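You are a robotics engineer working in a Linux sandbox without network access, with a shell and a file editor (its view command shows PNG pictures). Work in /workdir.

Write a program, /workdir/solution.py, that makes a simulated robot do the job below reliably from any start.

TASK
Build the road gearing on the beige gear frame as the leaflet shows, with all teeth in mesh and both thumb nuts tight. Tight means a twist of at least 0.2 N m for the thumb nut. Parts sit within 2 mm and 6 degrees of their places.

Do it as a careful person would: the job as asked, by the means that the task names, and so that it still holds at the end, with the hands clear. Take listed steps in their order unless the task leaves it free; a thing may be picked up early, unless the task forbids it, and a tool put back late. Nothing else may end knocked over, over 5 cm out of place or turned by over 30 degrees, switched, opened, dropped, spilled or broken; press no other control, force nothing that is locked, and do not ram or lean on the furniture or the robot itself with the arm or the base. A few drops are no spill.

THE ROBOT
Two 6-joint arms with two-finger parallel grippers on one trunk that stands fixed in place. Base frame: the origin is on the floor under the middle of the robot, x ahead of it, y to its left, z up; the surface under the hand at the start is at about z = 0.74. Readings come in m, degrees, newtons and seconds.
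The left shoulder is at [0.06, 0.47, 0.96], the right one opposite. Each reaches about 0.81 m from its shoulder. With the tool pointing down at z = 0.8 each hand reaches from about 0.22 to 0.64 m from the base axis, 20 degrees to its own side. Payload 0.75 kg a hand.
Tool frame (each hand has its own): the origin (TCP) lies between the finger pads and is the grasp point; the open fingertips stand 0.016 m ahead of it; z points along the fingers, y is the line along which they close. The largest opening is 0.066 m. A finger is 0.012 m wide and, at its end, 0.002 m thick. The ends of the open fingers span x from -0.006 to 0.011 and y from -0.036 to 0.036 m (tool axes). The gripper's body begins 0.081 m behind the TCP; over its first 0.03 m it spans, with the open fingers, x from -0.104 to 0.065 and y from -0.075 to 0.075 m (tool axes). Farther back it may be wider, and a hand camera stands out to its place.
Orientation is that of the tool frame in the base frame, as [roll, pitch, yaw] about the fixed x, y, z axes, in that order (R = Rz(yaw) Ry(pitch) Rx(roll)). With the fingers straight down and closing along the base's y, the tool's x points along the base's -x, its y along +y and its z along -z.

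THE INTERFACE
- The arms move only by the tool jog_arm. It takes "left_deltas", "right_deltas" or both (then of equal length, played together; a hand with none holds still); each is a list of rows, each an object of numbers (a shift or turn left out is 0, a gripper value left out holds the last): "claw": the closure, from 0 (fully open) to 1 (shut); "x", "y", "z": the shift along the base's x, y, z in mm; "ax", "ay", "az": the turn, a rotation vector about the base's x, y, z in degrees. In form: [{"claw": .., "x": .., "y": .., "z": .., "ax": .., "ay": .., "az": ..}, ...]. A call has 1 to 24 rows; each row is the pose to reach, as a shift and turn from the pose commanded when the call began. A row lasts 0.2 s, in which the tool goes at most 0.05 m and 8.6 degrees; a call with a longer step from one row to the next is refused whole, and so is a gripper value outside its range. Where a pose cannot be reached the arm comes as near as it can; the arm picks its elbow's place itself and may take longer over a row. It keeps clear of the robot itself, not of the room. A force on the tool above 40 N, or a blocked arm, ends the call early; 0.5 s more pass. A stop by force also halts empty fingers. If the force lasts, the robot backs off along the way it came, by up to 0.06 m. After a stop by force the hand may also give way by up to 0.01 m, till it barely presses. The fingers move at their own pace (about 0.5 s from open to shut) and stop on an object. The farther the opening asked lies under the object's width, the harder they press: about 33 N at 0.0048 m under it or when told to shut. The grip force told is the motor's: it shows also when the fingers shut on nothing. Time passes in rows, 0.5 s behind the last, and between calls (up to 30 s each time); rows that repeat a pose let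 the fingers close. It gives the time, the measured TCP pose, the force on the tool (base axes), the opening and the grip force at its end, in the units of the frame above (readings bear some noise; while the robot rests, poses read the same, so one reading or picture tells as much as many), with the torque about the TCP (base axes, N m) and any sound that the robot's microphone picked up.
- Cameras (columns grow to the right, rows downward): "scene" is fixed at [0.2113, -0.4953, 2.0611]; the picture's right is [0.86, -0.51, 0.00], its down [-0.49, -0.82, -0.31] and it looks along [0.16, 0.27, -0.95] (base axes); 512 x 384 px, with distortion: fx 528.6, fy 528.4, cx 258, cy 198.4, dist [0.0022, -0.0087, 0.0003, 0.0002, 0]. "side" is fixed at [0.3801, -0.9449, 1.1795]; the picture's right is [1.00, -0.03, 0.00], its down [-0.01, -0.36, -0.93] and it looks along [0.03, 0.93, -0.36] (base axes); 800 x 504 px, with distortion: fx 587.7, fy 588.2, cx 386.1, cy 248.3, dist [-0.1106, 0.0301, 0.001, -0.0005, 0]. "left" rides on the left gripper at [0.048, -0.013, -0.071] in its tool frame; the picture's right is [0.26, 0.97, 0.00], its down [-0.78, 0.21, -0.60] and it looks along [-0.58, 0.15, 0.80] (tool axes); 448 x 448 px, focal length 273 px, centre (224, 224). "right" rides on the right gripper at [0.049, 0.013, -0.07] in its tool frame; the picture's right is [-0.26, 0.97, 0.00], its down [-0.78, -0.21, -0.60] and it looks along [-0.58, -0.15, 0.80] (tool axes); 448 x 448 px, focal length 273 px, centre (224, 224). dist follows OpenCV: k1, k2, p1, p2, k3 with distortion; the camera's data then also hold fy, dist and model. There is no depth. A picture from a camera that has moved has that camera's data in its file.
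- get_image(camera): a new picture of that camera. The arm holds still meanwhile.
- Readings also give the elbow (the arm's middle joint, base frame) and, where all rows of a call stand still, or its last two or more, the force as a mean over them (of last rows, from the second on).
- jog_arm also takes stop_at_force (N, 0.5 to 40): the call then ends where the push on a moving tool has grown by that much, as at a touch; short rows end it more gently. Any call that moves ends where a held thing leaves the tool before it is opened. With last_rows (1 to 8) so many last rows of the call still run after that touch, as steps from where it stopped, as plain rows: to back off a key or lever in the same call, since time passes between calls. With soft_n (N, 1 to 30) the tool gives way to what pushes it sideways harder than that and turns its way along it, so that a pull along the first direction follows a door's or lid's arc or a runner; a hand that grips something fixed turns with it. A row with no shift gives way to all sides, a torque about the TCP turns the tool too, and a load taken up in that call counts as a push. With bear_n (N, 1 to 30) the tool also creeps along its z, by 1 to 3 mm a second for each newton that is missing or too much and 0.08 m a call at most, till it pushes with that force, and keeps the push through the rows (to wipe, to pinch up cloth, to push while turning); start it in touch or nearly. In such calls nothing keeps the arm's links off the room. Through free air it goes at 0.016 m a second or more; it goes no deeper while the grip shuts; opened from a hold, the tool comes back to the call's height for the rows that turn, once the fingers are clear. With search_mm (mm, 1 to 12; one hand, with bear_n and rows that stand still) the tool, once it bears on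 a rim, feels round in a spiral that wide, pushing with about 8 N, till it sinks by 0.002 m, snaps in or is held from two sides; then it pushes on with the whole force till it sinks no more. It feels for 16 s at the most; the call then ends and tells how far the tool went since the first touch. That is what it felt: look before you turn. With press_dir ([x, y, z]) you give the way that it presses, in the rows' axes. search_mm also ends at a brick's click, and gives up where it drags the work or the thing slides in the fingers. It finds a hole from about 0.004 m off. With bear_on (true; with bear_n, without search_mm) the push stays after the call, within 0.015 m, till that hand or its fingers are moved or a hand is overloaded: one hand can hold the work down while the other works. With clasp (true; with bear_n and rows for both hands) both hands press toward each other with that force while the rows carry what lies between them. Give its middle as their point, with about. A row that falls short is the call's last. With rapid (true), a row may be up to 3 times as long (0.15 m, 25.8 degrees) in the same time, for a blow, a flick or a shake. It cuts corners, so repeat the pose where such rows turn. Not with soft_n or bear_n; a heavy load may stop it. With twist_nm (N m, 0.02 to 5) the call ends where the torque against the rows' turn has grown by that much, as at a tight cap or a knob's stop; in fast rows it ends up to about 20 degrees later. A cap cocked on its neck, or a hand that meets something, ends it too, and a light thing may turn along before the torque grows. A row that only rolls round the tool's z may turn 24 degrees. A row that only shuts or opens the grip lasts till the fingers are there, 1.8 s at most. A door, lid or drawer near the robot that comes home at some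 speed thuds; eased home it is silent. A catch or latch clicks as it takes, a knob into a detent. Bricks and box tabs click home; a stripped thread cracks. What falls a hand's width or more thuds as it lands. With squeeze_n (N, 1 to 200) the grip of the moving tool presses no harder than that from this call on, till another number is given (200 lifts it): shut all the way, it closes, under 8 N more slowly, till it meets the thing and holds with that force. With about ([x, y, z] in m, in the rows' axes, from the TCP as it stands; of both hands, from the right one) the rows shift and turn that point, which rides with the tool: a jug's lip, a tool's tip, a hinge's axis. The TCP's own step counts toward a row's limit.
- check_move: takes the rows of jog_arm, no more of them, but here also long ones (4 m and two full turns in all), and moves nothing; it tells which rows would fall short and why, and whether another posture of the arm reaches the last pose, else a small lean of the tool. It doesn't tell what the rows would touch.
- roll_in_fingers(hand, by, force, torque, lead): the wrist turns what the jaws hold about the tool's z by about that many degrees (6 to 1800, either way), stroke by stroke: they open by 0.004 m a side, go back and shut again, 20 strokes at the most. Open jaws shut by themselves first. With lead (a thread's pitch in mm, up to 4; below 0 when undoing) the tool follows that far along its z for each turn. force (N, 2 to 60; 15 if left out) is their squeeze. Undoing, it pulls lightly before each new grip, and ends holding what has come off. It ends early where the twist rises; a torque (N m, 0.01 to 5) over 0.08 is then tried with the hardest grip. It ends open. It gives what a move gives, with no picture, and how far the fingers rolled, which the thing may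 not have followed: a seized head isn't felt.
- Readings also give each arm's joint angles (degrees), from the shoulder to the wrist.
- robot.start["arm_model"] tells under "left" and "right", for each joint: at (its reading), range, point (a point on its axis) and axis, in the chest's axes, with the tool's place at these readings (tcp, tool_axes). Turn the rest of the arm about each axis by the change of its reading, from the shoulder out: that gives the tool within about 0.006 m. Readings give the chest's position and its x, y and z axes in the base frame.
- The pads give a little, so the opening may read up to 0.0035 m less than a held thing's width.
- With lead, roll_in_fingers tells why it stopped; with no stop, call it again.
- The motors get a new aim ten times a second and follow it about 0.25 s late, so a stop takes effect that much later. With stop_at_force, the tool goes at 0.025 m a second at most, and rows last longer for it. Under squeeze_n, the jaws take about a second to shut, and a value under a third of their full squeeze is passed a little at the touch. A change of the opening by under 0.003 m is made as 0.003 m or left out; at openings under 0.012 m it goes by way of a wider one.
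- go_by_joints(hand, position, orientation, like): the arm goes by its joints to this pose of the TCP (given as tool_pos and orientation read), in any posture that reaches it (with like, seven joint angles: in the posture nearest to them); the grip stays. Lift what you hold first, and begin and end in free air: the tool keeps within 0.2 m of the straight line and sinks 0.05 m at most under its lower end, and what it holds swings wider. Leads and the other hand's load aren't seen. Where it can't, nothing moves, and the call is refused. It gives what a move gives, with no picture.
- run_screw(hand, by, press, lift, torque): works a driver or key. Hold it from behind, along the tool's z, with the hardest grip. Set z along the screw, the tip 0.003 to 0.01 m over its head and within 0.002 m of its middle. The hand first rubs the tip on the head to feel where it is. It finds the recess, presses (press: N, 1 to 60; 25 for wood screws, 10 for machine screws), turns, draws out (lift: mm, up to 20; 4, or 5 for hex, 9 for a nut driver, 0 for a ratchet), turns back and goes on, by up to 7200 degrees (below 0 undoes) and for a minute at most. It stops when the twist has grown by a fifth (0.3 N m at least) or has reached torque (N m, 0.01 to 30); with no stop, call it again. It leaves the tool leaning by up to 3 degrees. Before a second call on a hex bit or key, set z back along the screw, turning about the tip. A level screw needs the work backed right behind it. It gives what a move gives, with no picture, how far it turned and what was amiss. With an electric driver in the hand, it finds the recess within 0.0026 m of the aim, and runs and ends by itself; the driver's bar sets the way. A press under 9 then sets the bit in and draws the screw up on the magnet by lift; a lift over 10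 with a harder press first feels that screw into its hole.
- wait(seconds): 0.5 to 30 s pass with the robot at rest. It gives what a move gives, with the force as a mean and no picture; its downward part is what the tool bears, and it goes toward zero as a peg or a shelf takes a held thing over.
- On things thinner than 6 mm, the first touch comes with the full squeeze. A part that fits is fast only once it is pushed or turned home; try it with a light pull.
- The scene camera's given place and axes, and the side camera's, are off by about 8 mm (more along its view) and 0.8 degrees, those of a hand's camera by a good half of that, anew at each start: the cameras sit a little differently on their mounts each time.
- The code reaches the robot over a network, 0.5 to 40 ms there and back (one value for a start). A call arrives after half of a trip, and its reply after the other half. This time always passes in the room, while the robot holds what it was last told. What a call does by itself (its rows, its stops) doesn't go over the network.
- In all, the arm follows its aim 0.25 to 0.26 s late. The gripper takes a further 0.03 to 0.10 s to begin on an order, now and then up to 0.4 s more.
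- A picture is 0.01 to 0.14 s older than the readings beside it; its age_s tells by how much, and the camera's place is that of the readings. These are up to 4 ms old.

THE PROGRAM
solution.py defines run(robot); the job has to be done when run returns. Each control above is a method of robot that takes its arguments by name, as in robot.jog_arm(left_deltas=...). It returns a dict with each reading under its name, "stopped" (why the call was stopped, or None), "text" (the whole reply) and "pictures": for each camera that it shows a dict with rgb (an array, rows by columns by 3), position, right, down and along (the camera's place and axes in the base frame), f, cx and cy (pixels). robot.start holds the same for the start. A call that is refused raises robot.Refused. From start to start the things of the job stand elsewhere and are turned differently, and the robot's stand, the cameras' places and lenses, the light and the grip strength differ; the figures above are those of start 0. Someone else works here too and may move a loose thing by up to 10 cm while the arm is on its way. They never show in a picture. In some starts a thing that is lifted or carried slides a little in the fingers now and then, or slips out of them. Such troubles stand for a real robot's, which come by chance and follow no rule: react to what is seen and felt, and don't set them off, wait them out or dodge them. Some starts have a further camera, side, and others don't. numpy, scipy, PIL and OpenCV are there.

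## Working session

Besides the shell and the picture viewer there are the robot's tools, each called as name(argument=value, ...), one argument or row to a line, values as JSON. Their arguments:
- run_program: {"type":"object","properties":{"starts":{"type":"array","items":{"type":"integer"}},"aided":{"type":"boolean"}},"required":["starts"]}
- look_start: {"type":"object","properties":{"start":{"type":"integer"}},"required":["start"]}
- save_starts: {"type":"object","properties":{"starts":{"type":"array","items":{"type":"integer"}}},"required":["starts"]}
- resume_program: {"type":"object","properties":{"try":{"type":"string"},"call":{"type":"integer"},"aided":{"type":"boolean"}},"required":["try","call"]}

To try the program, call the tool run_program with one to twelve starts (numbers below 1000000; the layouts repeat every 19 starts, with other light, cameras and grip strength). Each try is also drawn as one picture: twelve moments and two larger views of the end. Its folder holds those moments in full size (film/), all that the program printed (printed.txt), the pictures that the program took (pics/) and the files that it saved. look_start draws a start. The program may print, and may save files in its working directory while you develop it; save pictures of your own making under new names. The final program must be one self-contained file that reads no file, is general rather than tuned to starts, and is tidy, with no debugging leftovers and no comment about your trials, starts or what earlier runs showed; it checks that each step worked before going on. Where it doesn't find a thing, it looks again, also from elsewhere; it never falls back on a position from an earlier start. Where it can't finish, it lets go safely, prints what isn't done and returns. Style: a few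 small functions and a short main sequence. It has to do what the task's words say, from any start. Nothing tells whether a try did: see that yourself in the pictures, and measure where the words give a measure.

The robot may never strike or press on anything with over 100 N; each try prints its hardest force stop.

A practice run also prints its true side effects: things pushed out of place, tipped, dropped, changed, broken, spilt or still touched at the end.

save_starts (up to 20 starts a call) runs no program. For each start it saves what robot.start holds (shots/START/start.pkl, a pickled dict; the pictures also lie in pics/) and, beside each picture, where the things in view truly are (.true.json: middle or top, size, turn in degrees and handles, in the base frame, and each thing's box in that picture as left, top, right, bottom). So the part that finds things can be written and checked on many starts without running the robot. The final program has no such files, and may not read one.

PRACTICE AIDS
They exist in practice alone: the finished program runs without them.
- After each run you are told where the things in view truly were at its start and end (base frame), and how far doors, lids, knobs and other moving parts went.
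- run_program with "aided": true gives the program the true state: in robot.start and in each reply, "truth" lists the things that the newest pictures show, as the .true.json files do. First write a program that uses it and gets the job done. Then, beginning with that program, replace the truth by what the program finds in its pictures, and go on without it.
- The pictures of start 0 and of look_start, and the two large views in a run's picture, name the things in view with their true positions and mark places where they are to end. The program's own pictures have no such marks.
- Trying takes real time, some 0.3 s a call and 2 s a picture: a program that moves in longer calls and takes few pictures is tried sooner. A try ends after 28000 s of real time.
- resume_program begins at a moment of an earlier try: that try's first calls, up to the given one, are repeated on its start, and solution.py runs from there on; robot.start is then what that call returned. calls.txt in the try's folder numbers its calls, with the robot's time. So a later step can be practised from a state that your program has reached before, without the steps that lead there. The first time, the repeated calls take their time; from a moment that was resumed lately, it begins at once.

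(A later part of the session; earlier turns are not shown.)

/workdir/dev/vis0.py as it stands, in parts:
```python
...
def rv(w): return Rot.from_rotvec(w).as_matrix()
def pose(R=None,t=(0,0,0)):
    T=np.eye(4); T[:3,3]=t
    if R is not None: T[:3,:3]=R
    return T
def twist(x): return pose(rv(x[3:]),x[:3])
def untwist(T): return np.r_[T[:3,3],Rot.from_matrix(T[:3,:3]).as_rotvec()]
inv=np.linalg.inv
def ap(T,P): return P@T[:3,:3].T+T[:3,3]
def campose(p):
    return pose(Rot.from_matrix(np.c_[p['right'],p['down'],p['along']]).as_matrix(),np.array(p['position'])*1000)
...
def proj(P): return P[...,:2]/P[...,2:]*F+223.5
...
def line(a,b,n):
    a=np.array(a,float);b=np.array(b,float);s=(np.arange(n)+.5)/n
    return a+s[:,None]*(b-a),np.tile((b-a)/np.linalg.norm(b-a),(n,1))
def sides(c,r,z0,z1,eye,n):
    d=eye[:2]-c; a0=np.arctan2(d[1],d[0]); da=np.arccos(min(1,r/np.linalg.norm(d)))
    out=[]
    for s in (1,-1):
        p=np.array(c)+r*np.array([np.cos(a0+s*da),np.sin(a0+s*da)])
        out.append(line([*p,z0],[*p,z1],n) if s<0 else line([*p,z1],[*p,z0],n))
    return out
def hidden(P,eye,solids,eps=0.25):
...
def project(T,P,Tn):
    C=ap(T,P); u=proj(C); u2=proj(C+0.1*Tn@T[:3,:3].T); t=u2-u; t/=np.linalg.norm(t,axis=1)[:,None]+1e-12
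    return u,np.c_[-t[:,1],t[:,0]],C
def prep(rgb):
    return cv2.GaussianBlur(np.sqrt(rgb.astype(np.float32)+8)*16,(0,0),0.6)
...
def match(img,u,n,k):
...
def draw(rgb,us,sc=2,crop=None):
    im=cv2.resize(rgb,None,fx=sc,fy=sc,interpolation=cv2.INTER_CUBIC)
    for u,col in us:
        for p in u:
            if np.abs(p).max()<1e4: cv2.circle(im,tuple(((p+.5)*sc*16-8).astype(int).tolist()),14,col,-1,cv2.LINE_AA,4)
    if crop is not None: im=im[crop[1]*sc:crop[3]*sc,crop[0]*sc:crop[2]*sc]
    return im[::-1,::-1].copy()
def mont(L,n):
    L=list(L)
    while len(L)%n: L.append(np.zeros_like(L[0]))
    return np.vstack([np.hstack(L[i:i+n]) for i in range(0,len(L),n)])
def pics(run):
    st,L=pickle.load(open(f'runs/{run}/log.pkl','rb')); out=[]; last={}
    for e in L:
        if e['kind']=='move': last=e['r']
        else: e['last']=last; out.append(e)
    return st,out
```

View /workdir/v/a.png

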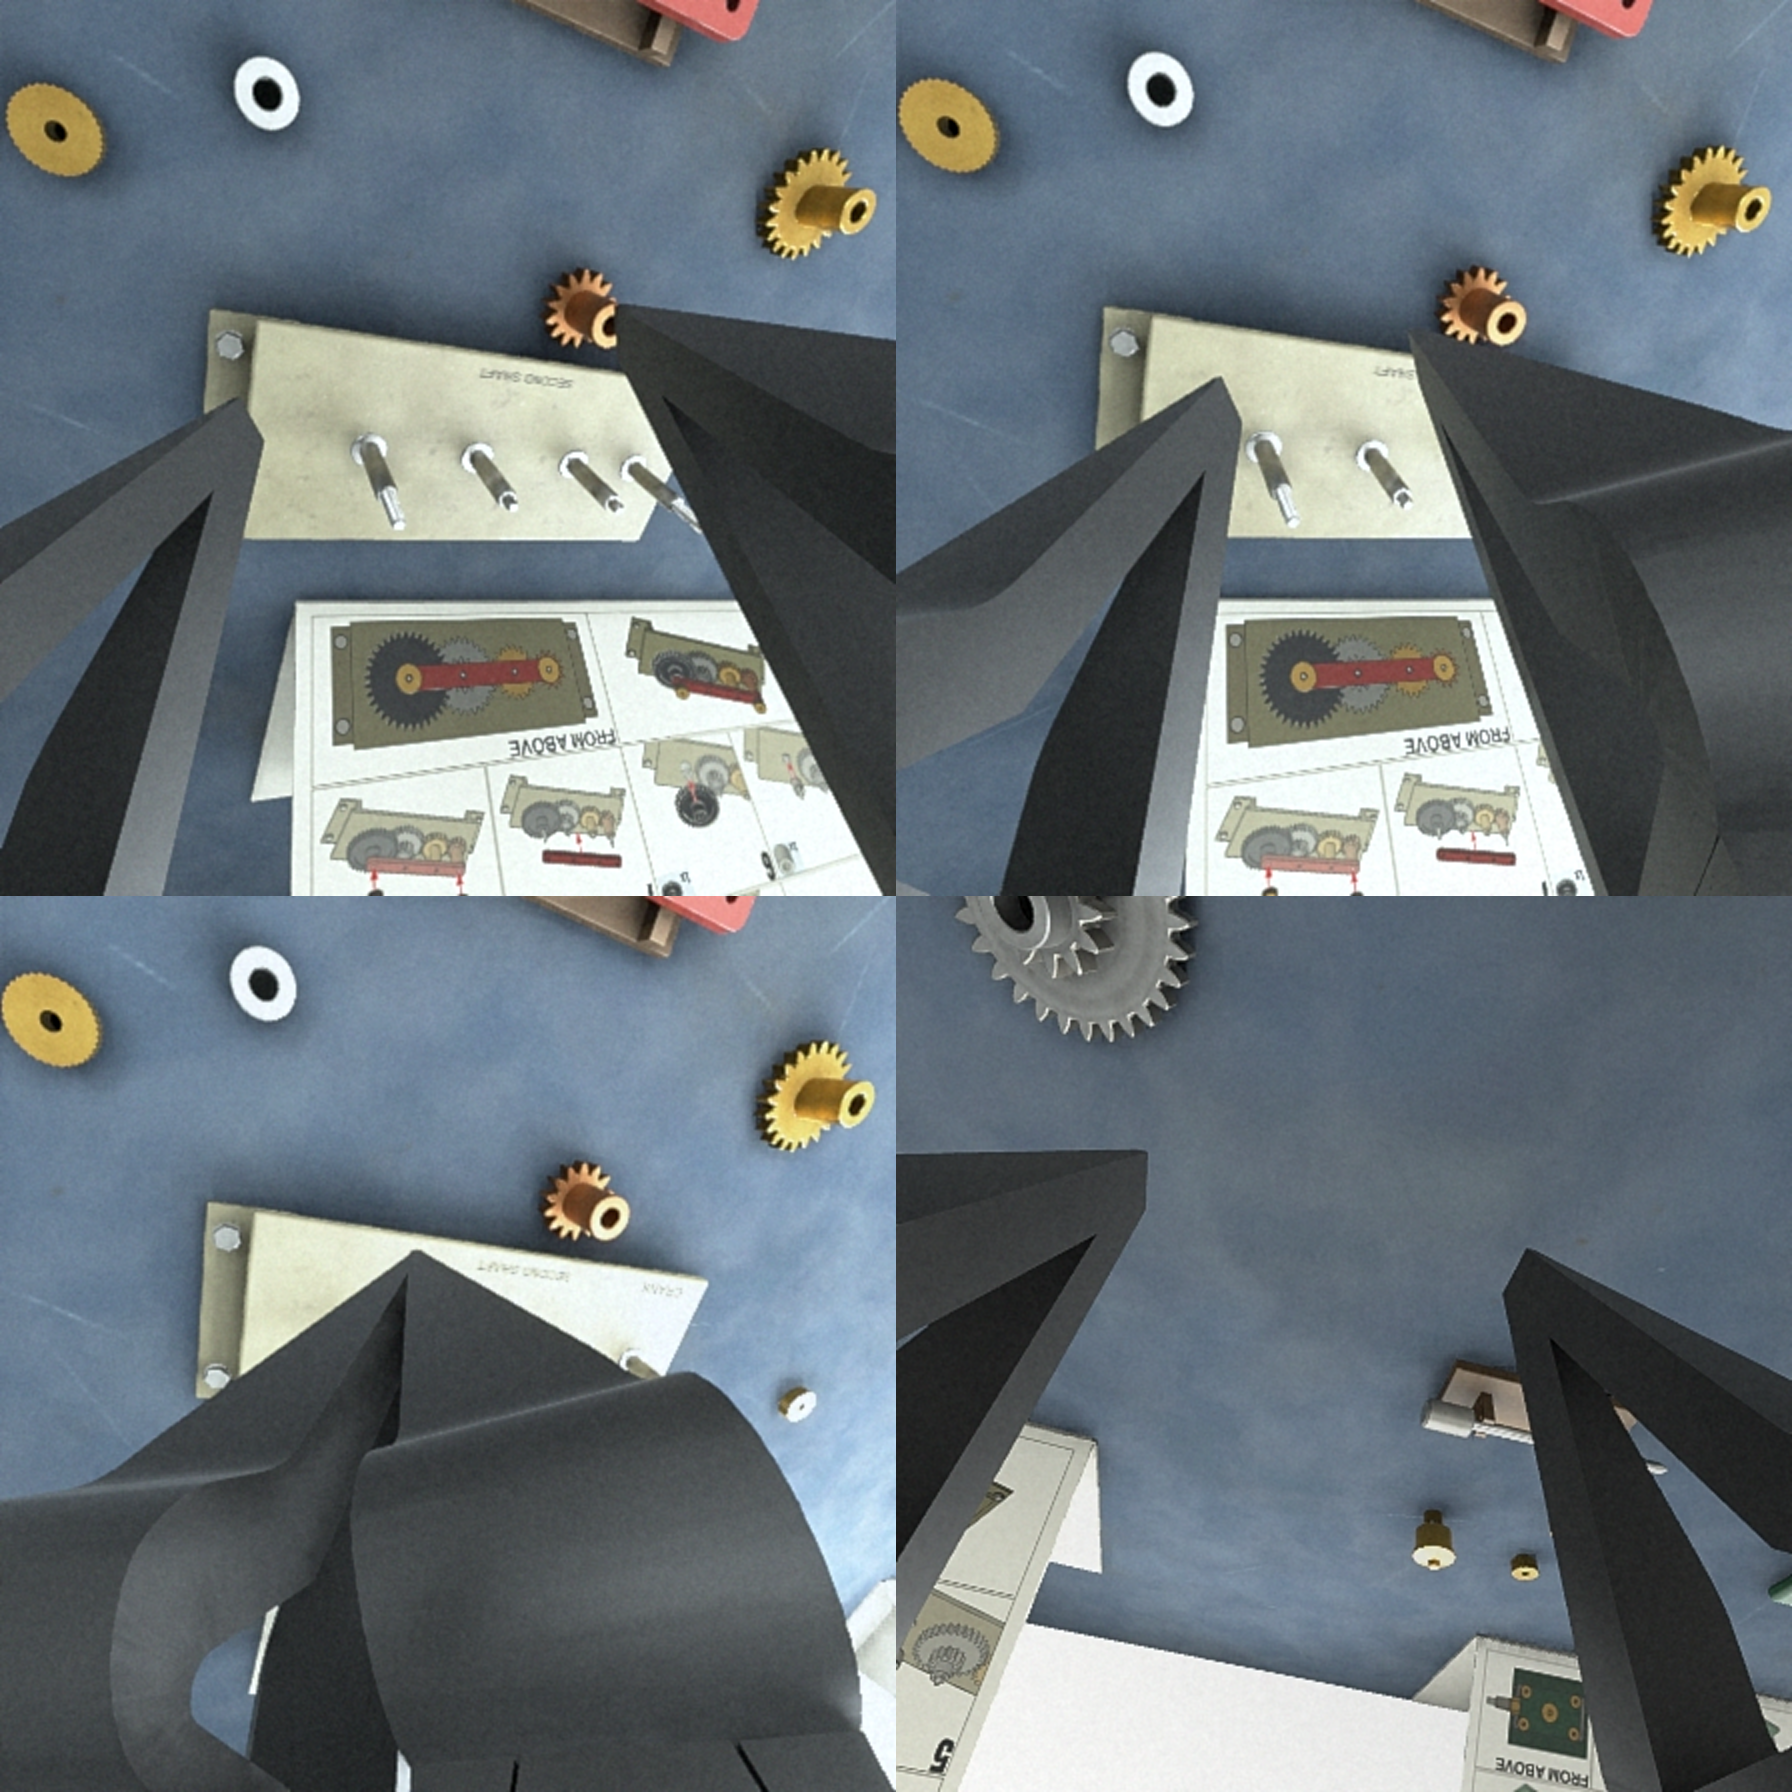

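```bash
cd /workdir; cat > dev/fitfinger.py <<'EOF'
import sys; sys.path.insert(0,'dev')
from vis0 import *
from scipy.optimize import least_squares
def toolpose(r,side): return pose(Rot.from_euler('xyz',r[side+'_orientation'],degrees=True).as_matrix(),np.array(r[side+'_tool_pos'])*1000)
items=[]
Ms={'left':[],'right':[]}
for s in range(19):
    d=pickle.load(open(f'shots/{s}/start.pkl','rb'))
    for side in Ms:
        M=inv(toolpose(d,side))@campose(d['pictures'][side]); Ms[side].append(untwist(M))
        items.append(dict(key=(s,side),gap=d[side+'_finger_gap']*1000,rgb=d['pictures'][side]['rgb'],M=M))
for side in Ms: print(side,np.mean(Ms[side],0).round(4),np.std(Ms[side],0).round(4))
st,P=pics('004_start4')
for i in (28,29,30,33,34,35):
    e=P[i];side=e['cam']
    items.append(dict(key=(4,side),gap=e['last'][side+'_finger_gap']*1000,rgb=e['r']['pictures'][side]['rgb'],M=[it for it in items if it['key']==(4,side)][0]['M']))
names=['xa','xb','xa2','xb2','xc2','yc','yc2','y2','zt','y0']
g=np.array([-3.5,5.,-15,22,22,0.7,17,0,16,0])
def model(g,gap,side):
    xa,xb,xa2,xb2,xc2,yc,yc2,y2,zt,y0=g; L=[]
    for s in (1,-1):
        y=gap/2+y0
        L+= [line([xb,s*(y+yc),zt],[xc2,s*(y+yc2),-30],20), line([xa,s*y,zt],[xa2,s*(y+y2),-30],20), line([xa,s*y,zt],[xb,s*y,zt],6), line([xb,s*y,zt],[xb2,s*(y+y2),-30],20)]
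    return np.vstack([l[0] for l in L]),np.vstack([l[1] for l in L])
for it in items: it['img']=prep(it['rgb'])
keys=sorted({it['key'] for it in items})
if __name__=='__main__':
    out=[]
    for it in [items[i] for i in (0,1,8,9,40,43)]:
        p,t=model(g,it['gap'],it['key'][1]); u,n,C=project(inv(it['M']),p,t)
        out.append(draw(it['rgb'],[(u,(255,0,0))],1))
    cv2.imwrite('v/a.png',mont(out,3)[...,::-1])
EOF
python3 dev/fitfinger.py
```

```text
left [ 48.0393 -12.6575 -69.9608  -0.5437  -0.4181   1.2643] [0.6176 0.571  0.1627 0.001  0.0007 0.0008]
right [ 48.0601  12.642  -71.8636  -0.4483  -0.5822   1.7591] [0.4094 0.3511 0.266  0.001  0.001  0.001 ]
```

View /workdir/v/a.png

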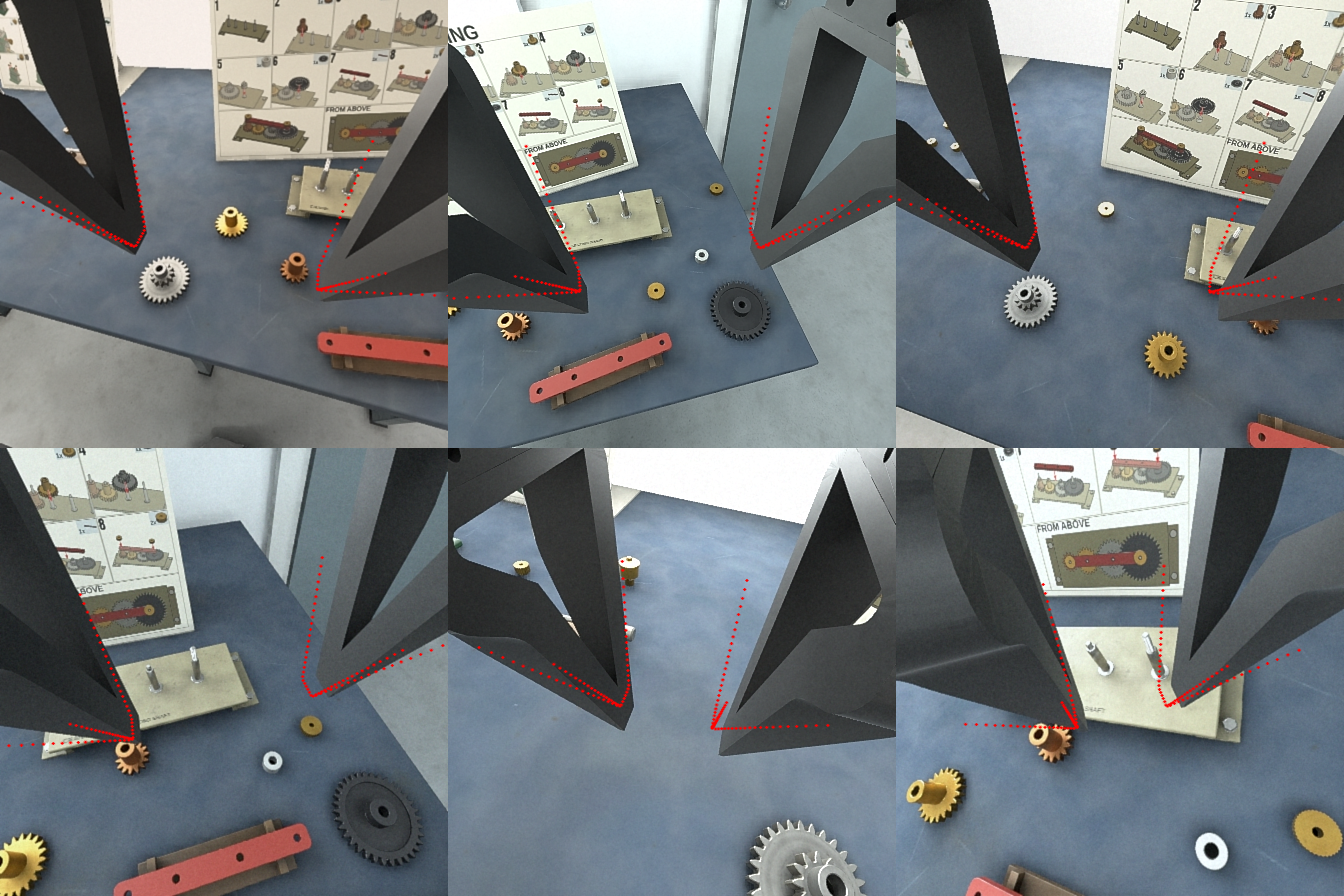

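```bash
cd /workdir; cat >> dev/vis0.py <<'EOF'
def edgemaps(img,blur):
    gx=cv2.Sobel(img,cv2.CV_32F,1,0,scale=1/8);gy=cv2.Sobel(img,cv2.CV_32F,0,1,scale=1/8)
    a,b,c=[cv2.GaussianBlur(x.sum(2),(0,0),0.8) for x in (gx*gx,gx*gy,gy*gy)]
    tr=a+c; out=[]
    for th in np.arange(12)*np.pi/12:
        d=((a-c)*np.cos(2*th)+2*b*np.sin(2*th))/(tr+40)
        d=np.maximum(d,0)**2
        if blur>1: d=cv2.dilate(d,cv2.getStructuringElement(cv2.MORPH_ELLIPSE,(2*(blur//2)+1,)*2))
        out.append(cv2.GaussianBlur(d.astype(np.float32),(0,0),0.5*blur))
    return np.array(out)
def score(E,Ts,P,Tn,mask=None):
    Ts=np.array(Ts); C=np.einsum('kij,nj->kni',Ts[:,:3,:3],P)+Ts[:,None,:3,3]
    u=proj(C); t=proj(C+np.einsum('kij,nj->kni',Ts[:,:3,:3],Tn)*.1)-u
    b=np.round((np.arctan2(t[...,1],t[...,0])+np.pi/2)/(np.pi/12)).astype(int)%12
    ok=(u>0).all(2)&(u<447).all(2)&(C[...,2]>10); ui=np.clip(np.round(u),0,447).astype(int)
    if mask is not None: ok&=~mask[ui[...,1],ui[...,0]]
    return ((E[b,ui[...,1],ui[...,0]]-0.2)*ok).sum(1)/len(P)
EOF
cat > dev/fitfinger2.py <<'EOF'
import sys; sys.path.insert(0,'dev')
from fitfinger import *
import itertools
NOM={'left':twist(np.r_[48,-12.6,-70.5,-0.5437,-0.4181,1.2643]),'right':twist(np.r_[48,12.6,-70.5,-0.4483,-0.5822,1.7591])}
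X={}
sel=np.r_[0:46,66:112]
def mdl(g,gap,side):
    p,t=model(g,gap,side)
    keep=np.ones(len(p),bool); keep[46:66]=keep[112:]=False
    return p[keep],t[keep]
for k in keys:
    it=[i for i in items if i['key']==k][0]; E=edgemaps(it['img'],3)
    p,t=mdl(g,it['gap'],k[1])
    G=np.array(list(itertools.product(np.arange(-10,10.1,1),np.arange(-10,10.1,1),np.arange(-10,10.1,2.5))))
    Ts=[inv(pose(None,d)@NOM[k[1]]) for d in G]
    s=score(E,Ts,p,t); X[k]=np.r_[G[s.argmax()],0,0,0]
def mount(k,x): return pose(None,x[:3])@NOM[k[1]]@pose(rv(x[3:]/100))
for rng in (6,4,3,2,2,1.5):
    cor=[]
    for it in items:
        p,t=mdl(g,it['gap'],it['key'][1]); u,n,C=project(inv(mount(it['key'],X[it['key']])),p,t)
        off,w=match(it['img'],u,n,rng); w=w*((u>2)&(u<445)).all(1)
        cor.append((u+off[:,None]*n,n,w))
    def res(v):
        gg=v[:len(g)].copy(); r=[(gg[8]-16)*100,(gg[3]-22),(gg[7])*100]
        for it,(tu,n,w) in zip(items,cor):
            j=keys.index(it['key']); x=v[len(g)+6*j:len(g)+6*j+6]
            p,t=mdl(gg,it['gap'],it['key'][1]); u=proj(ap(inv(mount(it['key'],x)),p))
            r.append(((u-tu)*n).sum(1)*w/0.5)
        for j in range(len(keys)):
            x=v[len(g)+6*j:len(g)+6*j+6]; r.append(x/np.r_[3,3,3,.5,.5,.5])
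        return np.hstack(r)
    v=np.r_[g,np.hstack([X[k] for k in keys])]
    from scipy.sparse import lil_matrix
    n0=len(res(v)); S=lil_matrix((n0,len(v))); S[:,:len(g)]=1; o=3
    for it in items:
        j=keys.index(it['key']); S[o:o+92,len(g)+6*j:len(g)+6*j+6]=1; o+=92
    for j in range(len(keys)): S[o:o+6,len(g)+6*j:len(g)+6*j+6]=1; o+=6
    from scipy.optimize._numdiff import approx_derivative
    for _ in range(4):
        r=res(v); J=approx_derivative(res,v,method='2-point',sparsity=S).toarray()
        w=np.ones(n0); w[3:3+92*len(items)]=1/(1+(r[3:3+92*len(items)]/(rng))**2)
        v=v-np.linalg.solve(J.T@(J*w[:,None]),J.T@(w*r))
    g=v[:len(g)]; X={k:v[len(g)+6*j:len(g)+6*j+6] for j,k in enumerate(keys)}
    print(rng,dict(zip(names,g.round(2).tolist())),np.median(np.abs(r))*.5)
A=np.array([X[k] for k in keys]); print(A[::2].mean(0).round(2),A[1::2].mean(0).round(2),A.std(0).round(2)); print(A[:10].round(1))
pickle.dump({k:mount(k,X[k]) for k in keys},open('dev/mounts.pkl','wb'))
out=[]
for it in [items[i] for i in (0,1,8,9,40,43)]:
    p,t=mdl(g,it['gap'],it['key'][1]); u,n,C=project(inv(mount(it['key'],X[it['key']])),p,t)
    out.append(draw(it['rgb'],[(u,(255,0,0))],1))
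cv2.imwrite('v/a.png',mont(out,3)[...,::-1])
EOF
python3 dev/fitfinger2.py
```

```text
left [ 48.0393 -12.6575 -69.9608  -0.5437  -0.4181   1.2643] [0.6176 0.571  0.1627 0.001  0.0007 0.0008]
right [ 48.0601  12.642  -71.8636  -0.4483  -0.5822   1.7591] [0.4094 0.3511 0.266  0.001  0.001  0.001 ]
6 {'xa': -1.26, 'xb': 9.16, 'xa2': -10.13, 'xb2': 22.0, 'xc2': 19.37, 'yc': -6.0, 'yc2': 31.54, 'y2': 0.02, 'zt': 16.0, 'y0': 1.22} 0.21345952700542775
4 {'xa': -2.05, 'xb': 10.08, 'xa2': -10.59, 'xb2': 22.0, 'xc2': 15.31, 'yc': -8.68, 'yc2': 38.59, 'y2': 0.03, 'zt': 16.0, 'y0': 1.59} 0.13478593907002545
3 {'xa': -2.24, 'xb': 10.17, 'xa2': -10.58, 'xb2': 22.0, 'xc2': 14.63, 'yc': -7.9, 'yc2': 36.49, 'y2': 0.03, 'zt': 16.0, 'y0': 1.66} 0.10728022095015499
2 {'xa': -2.28, 'xb': 10.05, 'xa2': -10.6, 'xb2': 22.0, 'xc2': 15.89, 'yc': -6.99, 'yc2': 30.14, 'y2': 0.03, 'zt': 16.0, 'y0': 1.7} 0.08193371342227129
2 {'xa': -2.26, 'xb': 9.83, 'xa2': -10.57, 'xb2': 22.0, 'xc2': 16.44, 'yc': -5.82, 'yc2': 27.57, 'y2': 0.03, 'zt': 16.0, 'y0': 1.67} 0.08944023633054694
1.5 {'xa': -2.13, 'xb': 9.83, 'xa2': -10.51, 'xb2': 22.0, 'xc2': 16.91, 'yc': -5.31, 'yc2': 25.83, 'y2': 0.03, 'zt': 16.0, 'y0': 1.59} 0.07553765031061054
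[ 0.28  0.88 -2.91  0.28 -1.6  -0.86] [-0.28 -0.11  1.06  0.71  1.18  1.87] [3.15 3.9  5.33 0.55 1.6  1.55]
[[-0.7  6.5  3.6  0.5 -2.   0.7]
 [-4.   0.8 -0.3  0.9  1.8  2.3]
 [ 5.1  1.2 -2.3  0.6 -2.1  0. ]
 [-5.5 -0.8  7.3  0.4  0.3  2.4]
 [-4.2  3.4 -1.6  0.3 -1.8 -0.4]
 [-2.  -1.3 -7.2  1.3  2.3  1.4]
 [ 1.4 -3.5 -1.   0.5 -1.7 -1.3]
 [ 3.4  6.7  4.   0.5 -0.2  2.4]
 [-2.8  4.1 -6.2 -0.2 -1.6 -0.7]
 [-4.5  3.8  5.1  0.9  1.9  1.2]]
```

View /workdir/v/a.png

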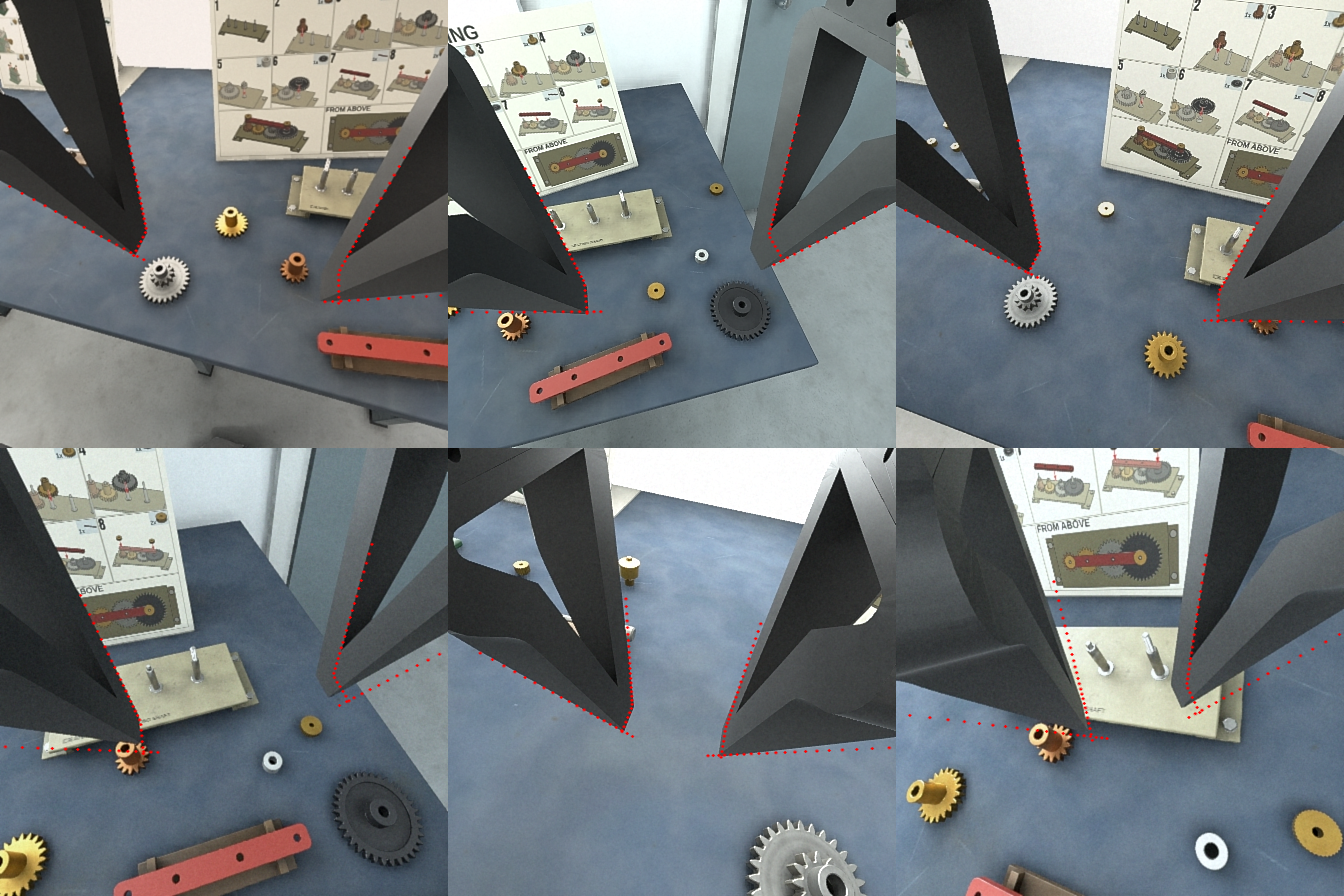

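```bash
cd /workdir; cat > dev/ff3.py <<'EOF'
import sys; sys.path.insert(0,'dev')
from vis0 import *
from scipy.optimize import least_squares
NOM=twist(np.r_[48,12.6,-70.5,-0.4483,-0.5822,1.7591])
pts=[(66.1,-1,'n',(240,397)),(66.1,-1,'f',(263,440)),(66.1,1,'n',(617,303)),(66.1,1,'f',(616,357)),(33.1,-1,'n',(324,377)),(33.1,-1,'f',(345,418)),(33.1,1,'n',(513,335)),(0,1,'n',(416,353))]
lns=[(66.1,-1,'o',(0,528)),(66.1,-1,'i',(163,896)),(66.1,1,'o',(896,338)),(66.1,1,'i',(884,896)),(33.1,-1,'o',(0,548)),(33.1,-1,'i',(288,896)),(33.1,1,'o',(870,427)),(33.1,1,'i',(716,896)),(0,-1,'o',(100,580)),(0,1,'o',(740,530))]
def res(v):
    xa,xb,xa2,xc2,yc,yc2,y2,y0=v[:8]; T=inv(pose(None,v[8:11])@NOM@pose(rv(v[11:]/100))); r=[]
    pr=lambda p: proj(ap(T,np.array(p,float)))
    for gap,s,k,u in pts: r+=list(pr([xb if k=='n' else xa,s*(gap/2+y0),16])-(np.array(u)/2-.5))
    for gap,s,k,u in lns:
        y=gap/2+y0
        a,b=(pr([xb,s*(y+yc),16]),pr([xc2,s*(y+yc2),-30])) if k=='o' else (pr([xa,s*y,16]),pr([xa2,s*(y+y2),-30]))
        d=(b-a)/np.linalg.norm(b-a); e=np.array(u)/2-.5-a; r.append(d[0]*e[1]-d[1]*e[0])
    return np.r_[r,v[8:11]/4,v[11:]/.5,yc-.5]
s=least_squares(res,np.r_[-3.5,5,-15,22,.7,17,0,0,np.zeros(6)]); print(s.x.round(2),s.fun.round(1))
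EOF
python3 dev/ff3.py
```

```text
[-1.040e+00  8.330e+00 -2.086e+01  1.886e+01  3.200e-01  1.951e+01
  5.750e+00  1.000e-02  0.000e+00  3.060e+00  2.920e+00 -0.000e+00
  4.500e-01 -5.500e-01] [-0.7 -0.6 -0.5 -1.3 -1.3  2.3  1.2  0.8  0.6 -0.7 -0.3  0.6 -0.  -1.8
  0.3  0.5 -3.2  2.  -1.1  1.8  7.5 -1.3  2.1 -1.6 -4.  -0.9  0.   0.8
  0.7 -0.   0.9 -1.1 -0.2]
```

```bash
cd /workdir; python3 - <<'EOF'
import re
s=open('dev/fitfinger.py').read()
a=s.index("names=");b=s.index("for it in items: it['img']")
s=s[:a]+'''names=['xa','xb','xa2','xc2','yc','yc2','y2','y0']*2
g=np.array([-1,8.3,-20,18.9,.3,19.5,5.7,0]*2)
def model(g,gap,side):
    L=[]
    for s,gg in ((1,g[:8]),(-1,g[8:])):
        xa,xb,xa2,xc2,yc,yc2,y2,y0=gg; zt=16
        y=gap/2+y0
        L+= [line([xb,s*(y+yc),zt],[xc2,s*(y+yc2),-30],20), line([xa,s*y,zt],[xa2,s*(y+y2),-30],20), line([xa,s*y,zt],[xb,s*y,zt],6), line([xb,s*y,zt],[22,s*(y+y2),-30],20)]
    return np.vstack([l[0] for l in L]),np.vstack([l[1] for l in L])
'''+s[b:]
open('dev/fitfinger.py','w').write(s)
s=open('dev/fitfinger2.py').read()
s=s.replace("r=[(gg[8]-16)*100,(gg[3]-22),(gg[7])*100]","r=[(gg[7]+gg[15])*3,(gg[7]-gg[15])*30,(gg[4]-gg[12])*3]").replace("dict(zip(names,g.round(2).tolist()))","g.round(2).tolist()")
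s=s.replace("np.arange(-10,10.1,2.5)","np.arange(-8,8.1,1.)").replace("X[k]=np.r_[G[s.argmax()],0,0,0]","s=s-0.0003*(G**2).sum(1); X[k]=np.r_[G[s.argmax()],0,0,0]")
open('dev/fitfinger2.py','w').write(s)
EOF
python3 dev/fitfinger2.py
```

```text
left [ 48.0393 -12.6575 -69.9608  -0.5437  -0.4181   1.2643] [0.6176 0.571  0.1627 0.001  0.0007 0.0008]
right [ 48.0601  12.642  -71.8636  -0.4483  -0.5822   1.7591] [0.4094 0.3511 0.266  0.001  0.001  0.001 ]
6 [-1.04, 8.7, -17.54, 18.23, 1.98, 21.71, 4.6, 0.02, -1.32, 8.74, -18.29, 17.82, 1.43, 22.54, 4.77, 0.02] 0.11086384423087331
4 [-1.02, 8.72, -17.42, 18.18, 2.1, 21.63, 4.53, -0.01, -1.24, 8.74, -17.56, 18.1, 1.73, 21.64, 4.47, -0.01] 0.08452887222248523
3 [-1.01, 8.7, -17.47, 18.16, 2.23, 21.72, 4.56, -0.01, -1.24, 8.67, -17.6, 18.11, 2.0, 21.59, 4.48, -0.01] 0.0792633356405731
2 [-1.01, 8.73, -17.43, 18.19, 2.13, 21.67, 4.54, -0.01, -1.24, 8.69, -17.58, 18.09, 1.99, 21.67, 4.47, -0.01] 0.07638985047964161
2 [-1.02, 8.72, -17.43, 18.18, 2.16, 21.69, 4.54, -0.01, -1.24, 8.68, -17.56, 18.11, 2.01, 21.61, 4.46, -0.01] 0.07759415679955405
1.5 [-1.02, 8.73, -17.43, 18.19, 2.15, 21.68, 4.54, -0.01, -1.23, 8.69, -17.57, 18.11, 2.01, 21.62, 4.47, -0.01] 0.07477839140335817
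[-1.3  -0.05  2.48  0.03 -0.04  0.14] [ 1.3  -0.26 -0.6  -0.03 -0.02 -0.01] [3.29 3.19 4.83 0.41 0.61 0.56]
[[-1.8  6.3  7.7  0.6 -1.5  1.6]
 [-0.1  0.3 -9.1 -0.5  0.2 -0.4]
 [ 4.7  0.5  1.6 -0.5 -1.4  1.4]
 [-1.9 -3.  -0.8 -0.4 -0.3 -0.8]
 [-5.8  1.2  2.6  0.1  0.6  0.1]
 [-2.9  1.2 -2.2  0.2 -0.1  0.5]
 [-0.3 -5.1  3.7  0.6  0.4 -0.2]
 [ 6.7  3.6 -4.6  0.9 -0.  -0.4]
 [-3.8  1.9 -1.3 -1.3  0.6  0. ]
 [ 0.5  3.9  2.9 -0.2 -0.3 -0.1]]
```

View /workdir/v/a.png

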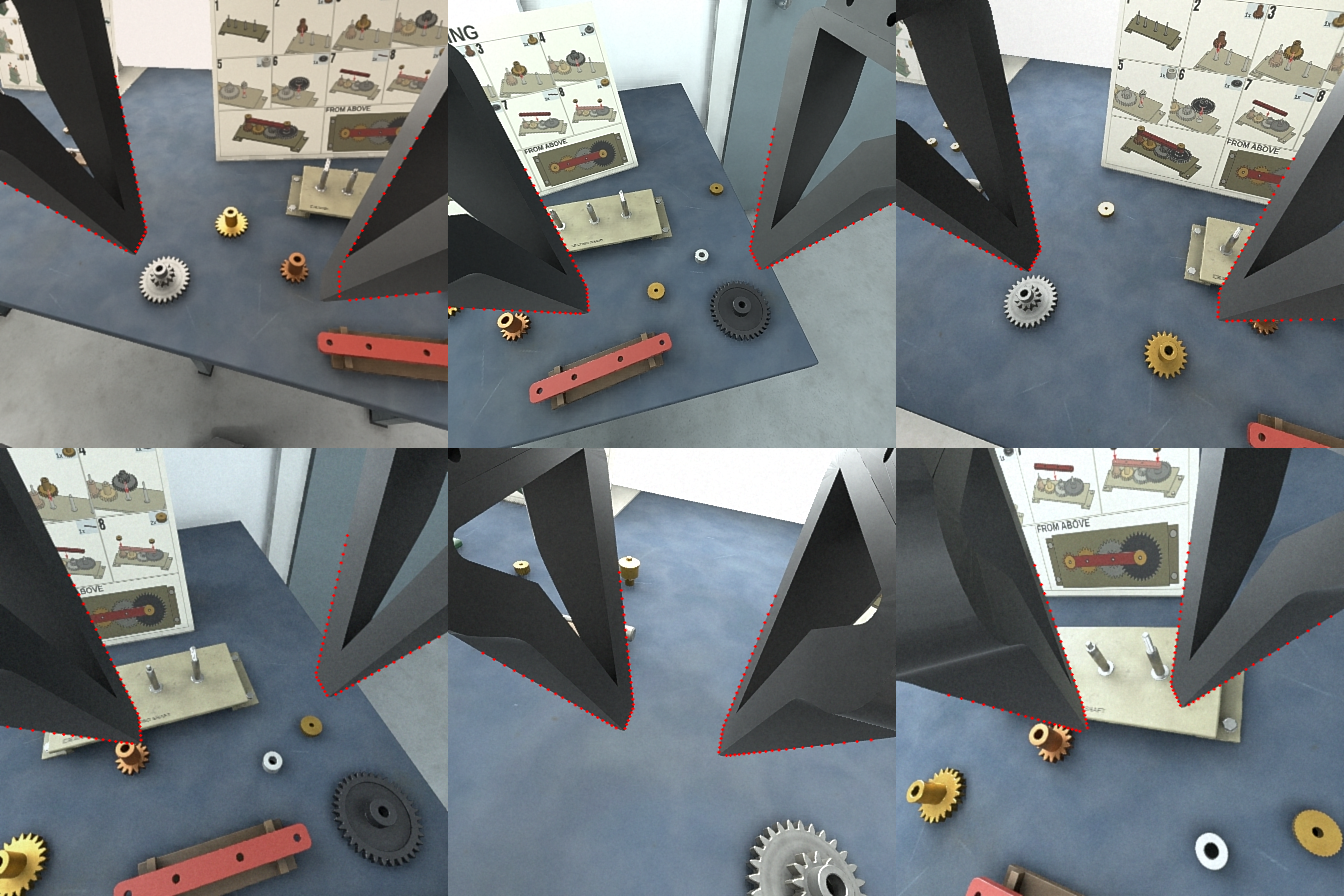

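```bash
cd /workdir; cat > dev/fitframe.py <<'EOF'
import sys; sys.path.insert(0,'dev')
from vis0 import *
import itertools
def toolpose(r,side): return pose(Rot.from_euler('xyz',r[side+'_orientation'],degrees=True).as_matrix(),np.array(r[side+'_tool_pos'])*1000)
MT=pickle.load(open('dev/mounts.pkl','rb'))
def fingermask(M,gap,grow=5):
    m=np.zeros((448,448),np.uint8)
    for s in (1,-1):
        V=np.array([[8.7,0,16],[8.7,2,16],[-1.1,0,16],[-1.1,2,16],[18.2,21.6,-30],[-17.5,4.5,-30],[18.2,4.5,-30],[-17.5,21.6,-30],[31,6,-50],[31,28,-50],[-29,7.7,-62],[-29,30,-62]],float)
        V[:,1]=s*(V[:,1]+gap/2); C=ap(inv(M),V); C[:,2]=np.maximum(C[:,2],3)
        cv2.fillConvexPoly(m,cv2.convexHull(np.clip(proj(C),-1e4,1e4).astype(np.int32)),1)
    return cv2.dilate(m,np.ones((2*grow+1,)*2,np.uint8))>0
G=dict(w0=-55,w1=55,l0=-135,l1=115,th=5,y1=80,y2=37.5,y3=-22.5,y4=-80,r=4.5,h=40,rp=2.8,hp=47,rs=2.8,hs=62,rw=8,hw=1,f0=-150,f1=130,fw=50,fz=-17,fb=-20,x2=0,x3=0)
def frame(g,eye):
    E=[];S=[('b',g['w0'],g['w1'],g['l0'],g['l1'],-g['th'],0)]
    c=[(g['w0'],g['l0']),(g['w1'],g['l0']),(g['w1'],g['l1']),(g['w0'],g['l1'])]
    for i,n in enumerate((14,30,14,30)):
        a,b=np.array(c[i]),np.array(c[(i+1)%4]); d=b-a; front=(np.array([d[1],-d[0]])@(eye[:2]-a))>0
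        z=-g['th'] if front else 0
        E.append(line([*a,z],[*b,z],n))
    for y in (g['f0'],g['f1']):
        front=(eye[1]-y)*y>0; z=g['fb'] if front else g['fz']
        E.append(line([-g['fw'],y,z],[g['fw'],y,z],10))
    for k in (1,2,3,4):
        c=np.array([g.get(f'x{k}',0),g[f'y{k}']]); r2,h2=(g['rs'],g['hs']) if k in(1,4) else (g['rp'],g['hp'])
        S+=[('c',c,g['r'],0,g['h']),('c',c,r2,g['h'],h2)]
        E+=sides(c,g['r'],4,g['h']-2,eye,8)+sides(c,r2,g['h']+2,h2-1.5,eye,4 if k in(1,4) else 1)
        a0=np.arctan2(*(eye[:2]-c)[::-1])
        def arc(r,z,a):
            a=a0+np.radians(a); return np.c_[c[0]+r*np.cos(a),c[1]+r*np.sin(a),np.full(len(a),z)],np.c_[-np.sin(a),np.cos(a),0*a]
        E+=[arc(g['rw'],0,np.arange(-75,76,25)),arc(g['rw'],g['hw'],np.array([100,120,-100,-120])),arc(r2-.7,h2,np.array([160,180,200]))]
    P=np.vstack([e[0] for e in E]);T=np.vstack([e[1] for e in E])
    return P,T,S
def usable(it,T,P,Tn,S):
    u,n,C=project(T,P,Tn); ok=(u>3).all(1)&(u<444).all(1)&(C[:,2]>10); ui=np.clip(u,0,447).astype(int)
    return u,n,ok&~it['mask'][ui[:,1],ui[:,0]]&~hidden(P,inv(T)[:3,3],S)
def load(run,start,idx,F0):
    st,P=pics(run); out=[]
    for i in idx:
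        e=P[i]; side=e['cam']; M=MT[(start,side)]; rgb=e['r']['pictures'][side]['rgb']
        tool=toolpose(e['last'],side)
        out.append(dict(rgb=rgb,img=prep(rgb),mask=fingermask(M,e['last'][side+'_finger_gap']*1000),T=inv(tool@M)@F0,side=side,tool=tool,M=M,last=e['last'],cp=e['cp'],cR=e['cR']))
    return out
def coarse(it,g):
    for blur,rot,tr,n in ((9,0.09,10,5000),(6,0.03,6,3000),(4,0.015,4,2000)):
        E=edgemaps(it['img'],blur); T=it['T']; P,Tn,S=frame(g,inv(T)[:3,3]); ok=~hidden(P,inv(T)[:3,3],S)
        rng=np.random.default_rng(0); X=rng.uniform(-1,1,(n,6))*np.r_[tr,tr,tr,rot,rot,rot]; X[0]=0
        Ts=np.tile(np.eye(4),(n,1,1)); Ts[:,:3,:3]=rv(X[:,3:]); Ts[:,:3,3]=X[:,:3]; Ts=Ts@T
        s=score(E,Ts,P[ok],Tn[ok],it['mask']); it['T']=Ts[s.argmax()]
def bundle(items,g,free,model,ranges,prior=None):
    for rng in ranges:
        nf=len(free); N=nf+6*len(items); H=np.zeros((N,N)); b=np.zeros(N); allr=[]
        for j,it in enumerate(items):
            T=it['T']; eye=inv(T)[:3,3]; P,Tn,S=model(g,eye); u,n,ok=usable(it,T,P,Tn,S)
            off,w=match(it['img'],u,n,rng); w=w*ok; w0=w.copy(); w=w/(1+(off/(0.35*rng))**2)
            J=np.zeros((len(u),N))
            for k,name in enumerate(free):
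                g2=dict(g); g2[name]+=.01; J[:,k]=((proj(ap(T,model(g2,eye)[0]))-u)*n).sum(1)/.01
            for k in range(6):
                d=np.zeros(6); d[k]=1e-4; J[:,nf+6*j+k]=((proj(ap(twist(d)@T,P))-u)*n).sum(1)/1e-4
            J[~ok]=0
            H+=J.T@(J*w[:,None]); b+=J.T@(w*off); it['u']=u[ok]; it['m']=(u+off[:,None]*n)[ok]; it['off']=off[ok]; allr+=list(off[w0>.5])
            it['H']=J[:,nf+6*j:nf+6*j+6].T@(J[:,nf+6*j:nf+6*j+6]*w[:,None])
        H+=np.diag(np.r_[np.full(nf,.05),np.tile([.003]*3+[50]*3,len(items))])
        x=np.linalg.solve(H,b)
        for k,name in enumerate(free): g[name]+=x[k]
        for j,it in enumerate(items): it['T']=twist(x[nf+6*j:nf+6*j+6])@it['T']
    print({k:round(float(v),2) for k,v in g.items()},np.median(np.abs(allr)).round(3))
if __name__=='__main__':
    items=load('003_start4',4,list(range(1,10))+list(range(13,22)),pose(None,[505,-35,760]))
    for it in items: coarse(it,G)
    free=[k for k in G if k not in('y1','y4')]
    bundle(items,G,[],frame,[10,8,6,6]); bundle(items,G,free,frame,[8,8,6,6,5,4,4,3,3])
    cv2.imwrite('v/a.png',mont([draw(it['rgb'],[(it['u'],(255,0,0))],1) for it in items[:12]],4)[...,::-1])
    pickle.dump((G,items),open('dev/frame1.pkl','wb'))
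EOF
time python3 dev/fitframe.py
```

```text
{'w0': -55.0, 'w1': 55.0, 'l0': -135.0, 'l1': 115.0, 'th': 5.0, 'y1': 80.0, 'y2': 37.5, 'y3': -22.5, 'y4': -80.0, 'r': 4.5, 'h': 40.0, 'rp': 2.8, 'hp': 47.0, 'rs': 2.8, 'hs': 62.0, 'rw': 8.0, 'hw': 1.0, 'f0': -150.0, 'f1': 130.0, 'fw': 50.0, 'fz': -17.0, 'fb': -20.0, 'x2': 0.0, 'x3': 0.0} 0.518
{'w0': -53.97, 'w1': 52.97, 'l0': -134.53, 'l1': 111.4, 'th': 6.25, 'y1': 80.0, 'y2': 37.37, 'y3': -22.7, 'y4': -80.0, 'r': 4.82, 'h': 40.0, 'rp': 2.77, 'hp': 46.82, 'rs': 2.72, 'hs': 61.63, 'rw': 7.96, 'hw': 2.26, 'f0': -152.72, 'f1': 129.68, 'fw': 50.0, 'fz': -21.99, 'fb': -22.83, 'x2': 0.08, 'x3': 0.08} 0.191
real	0m26.842s
user	0m29.664s
sys	0m1.242s
```

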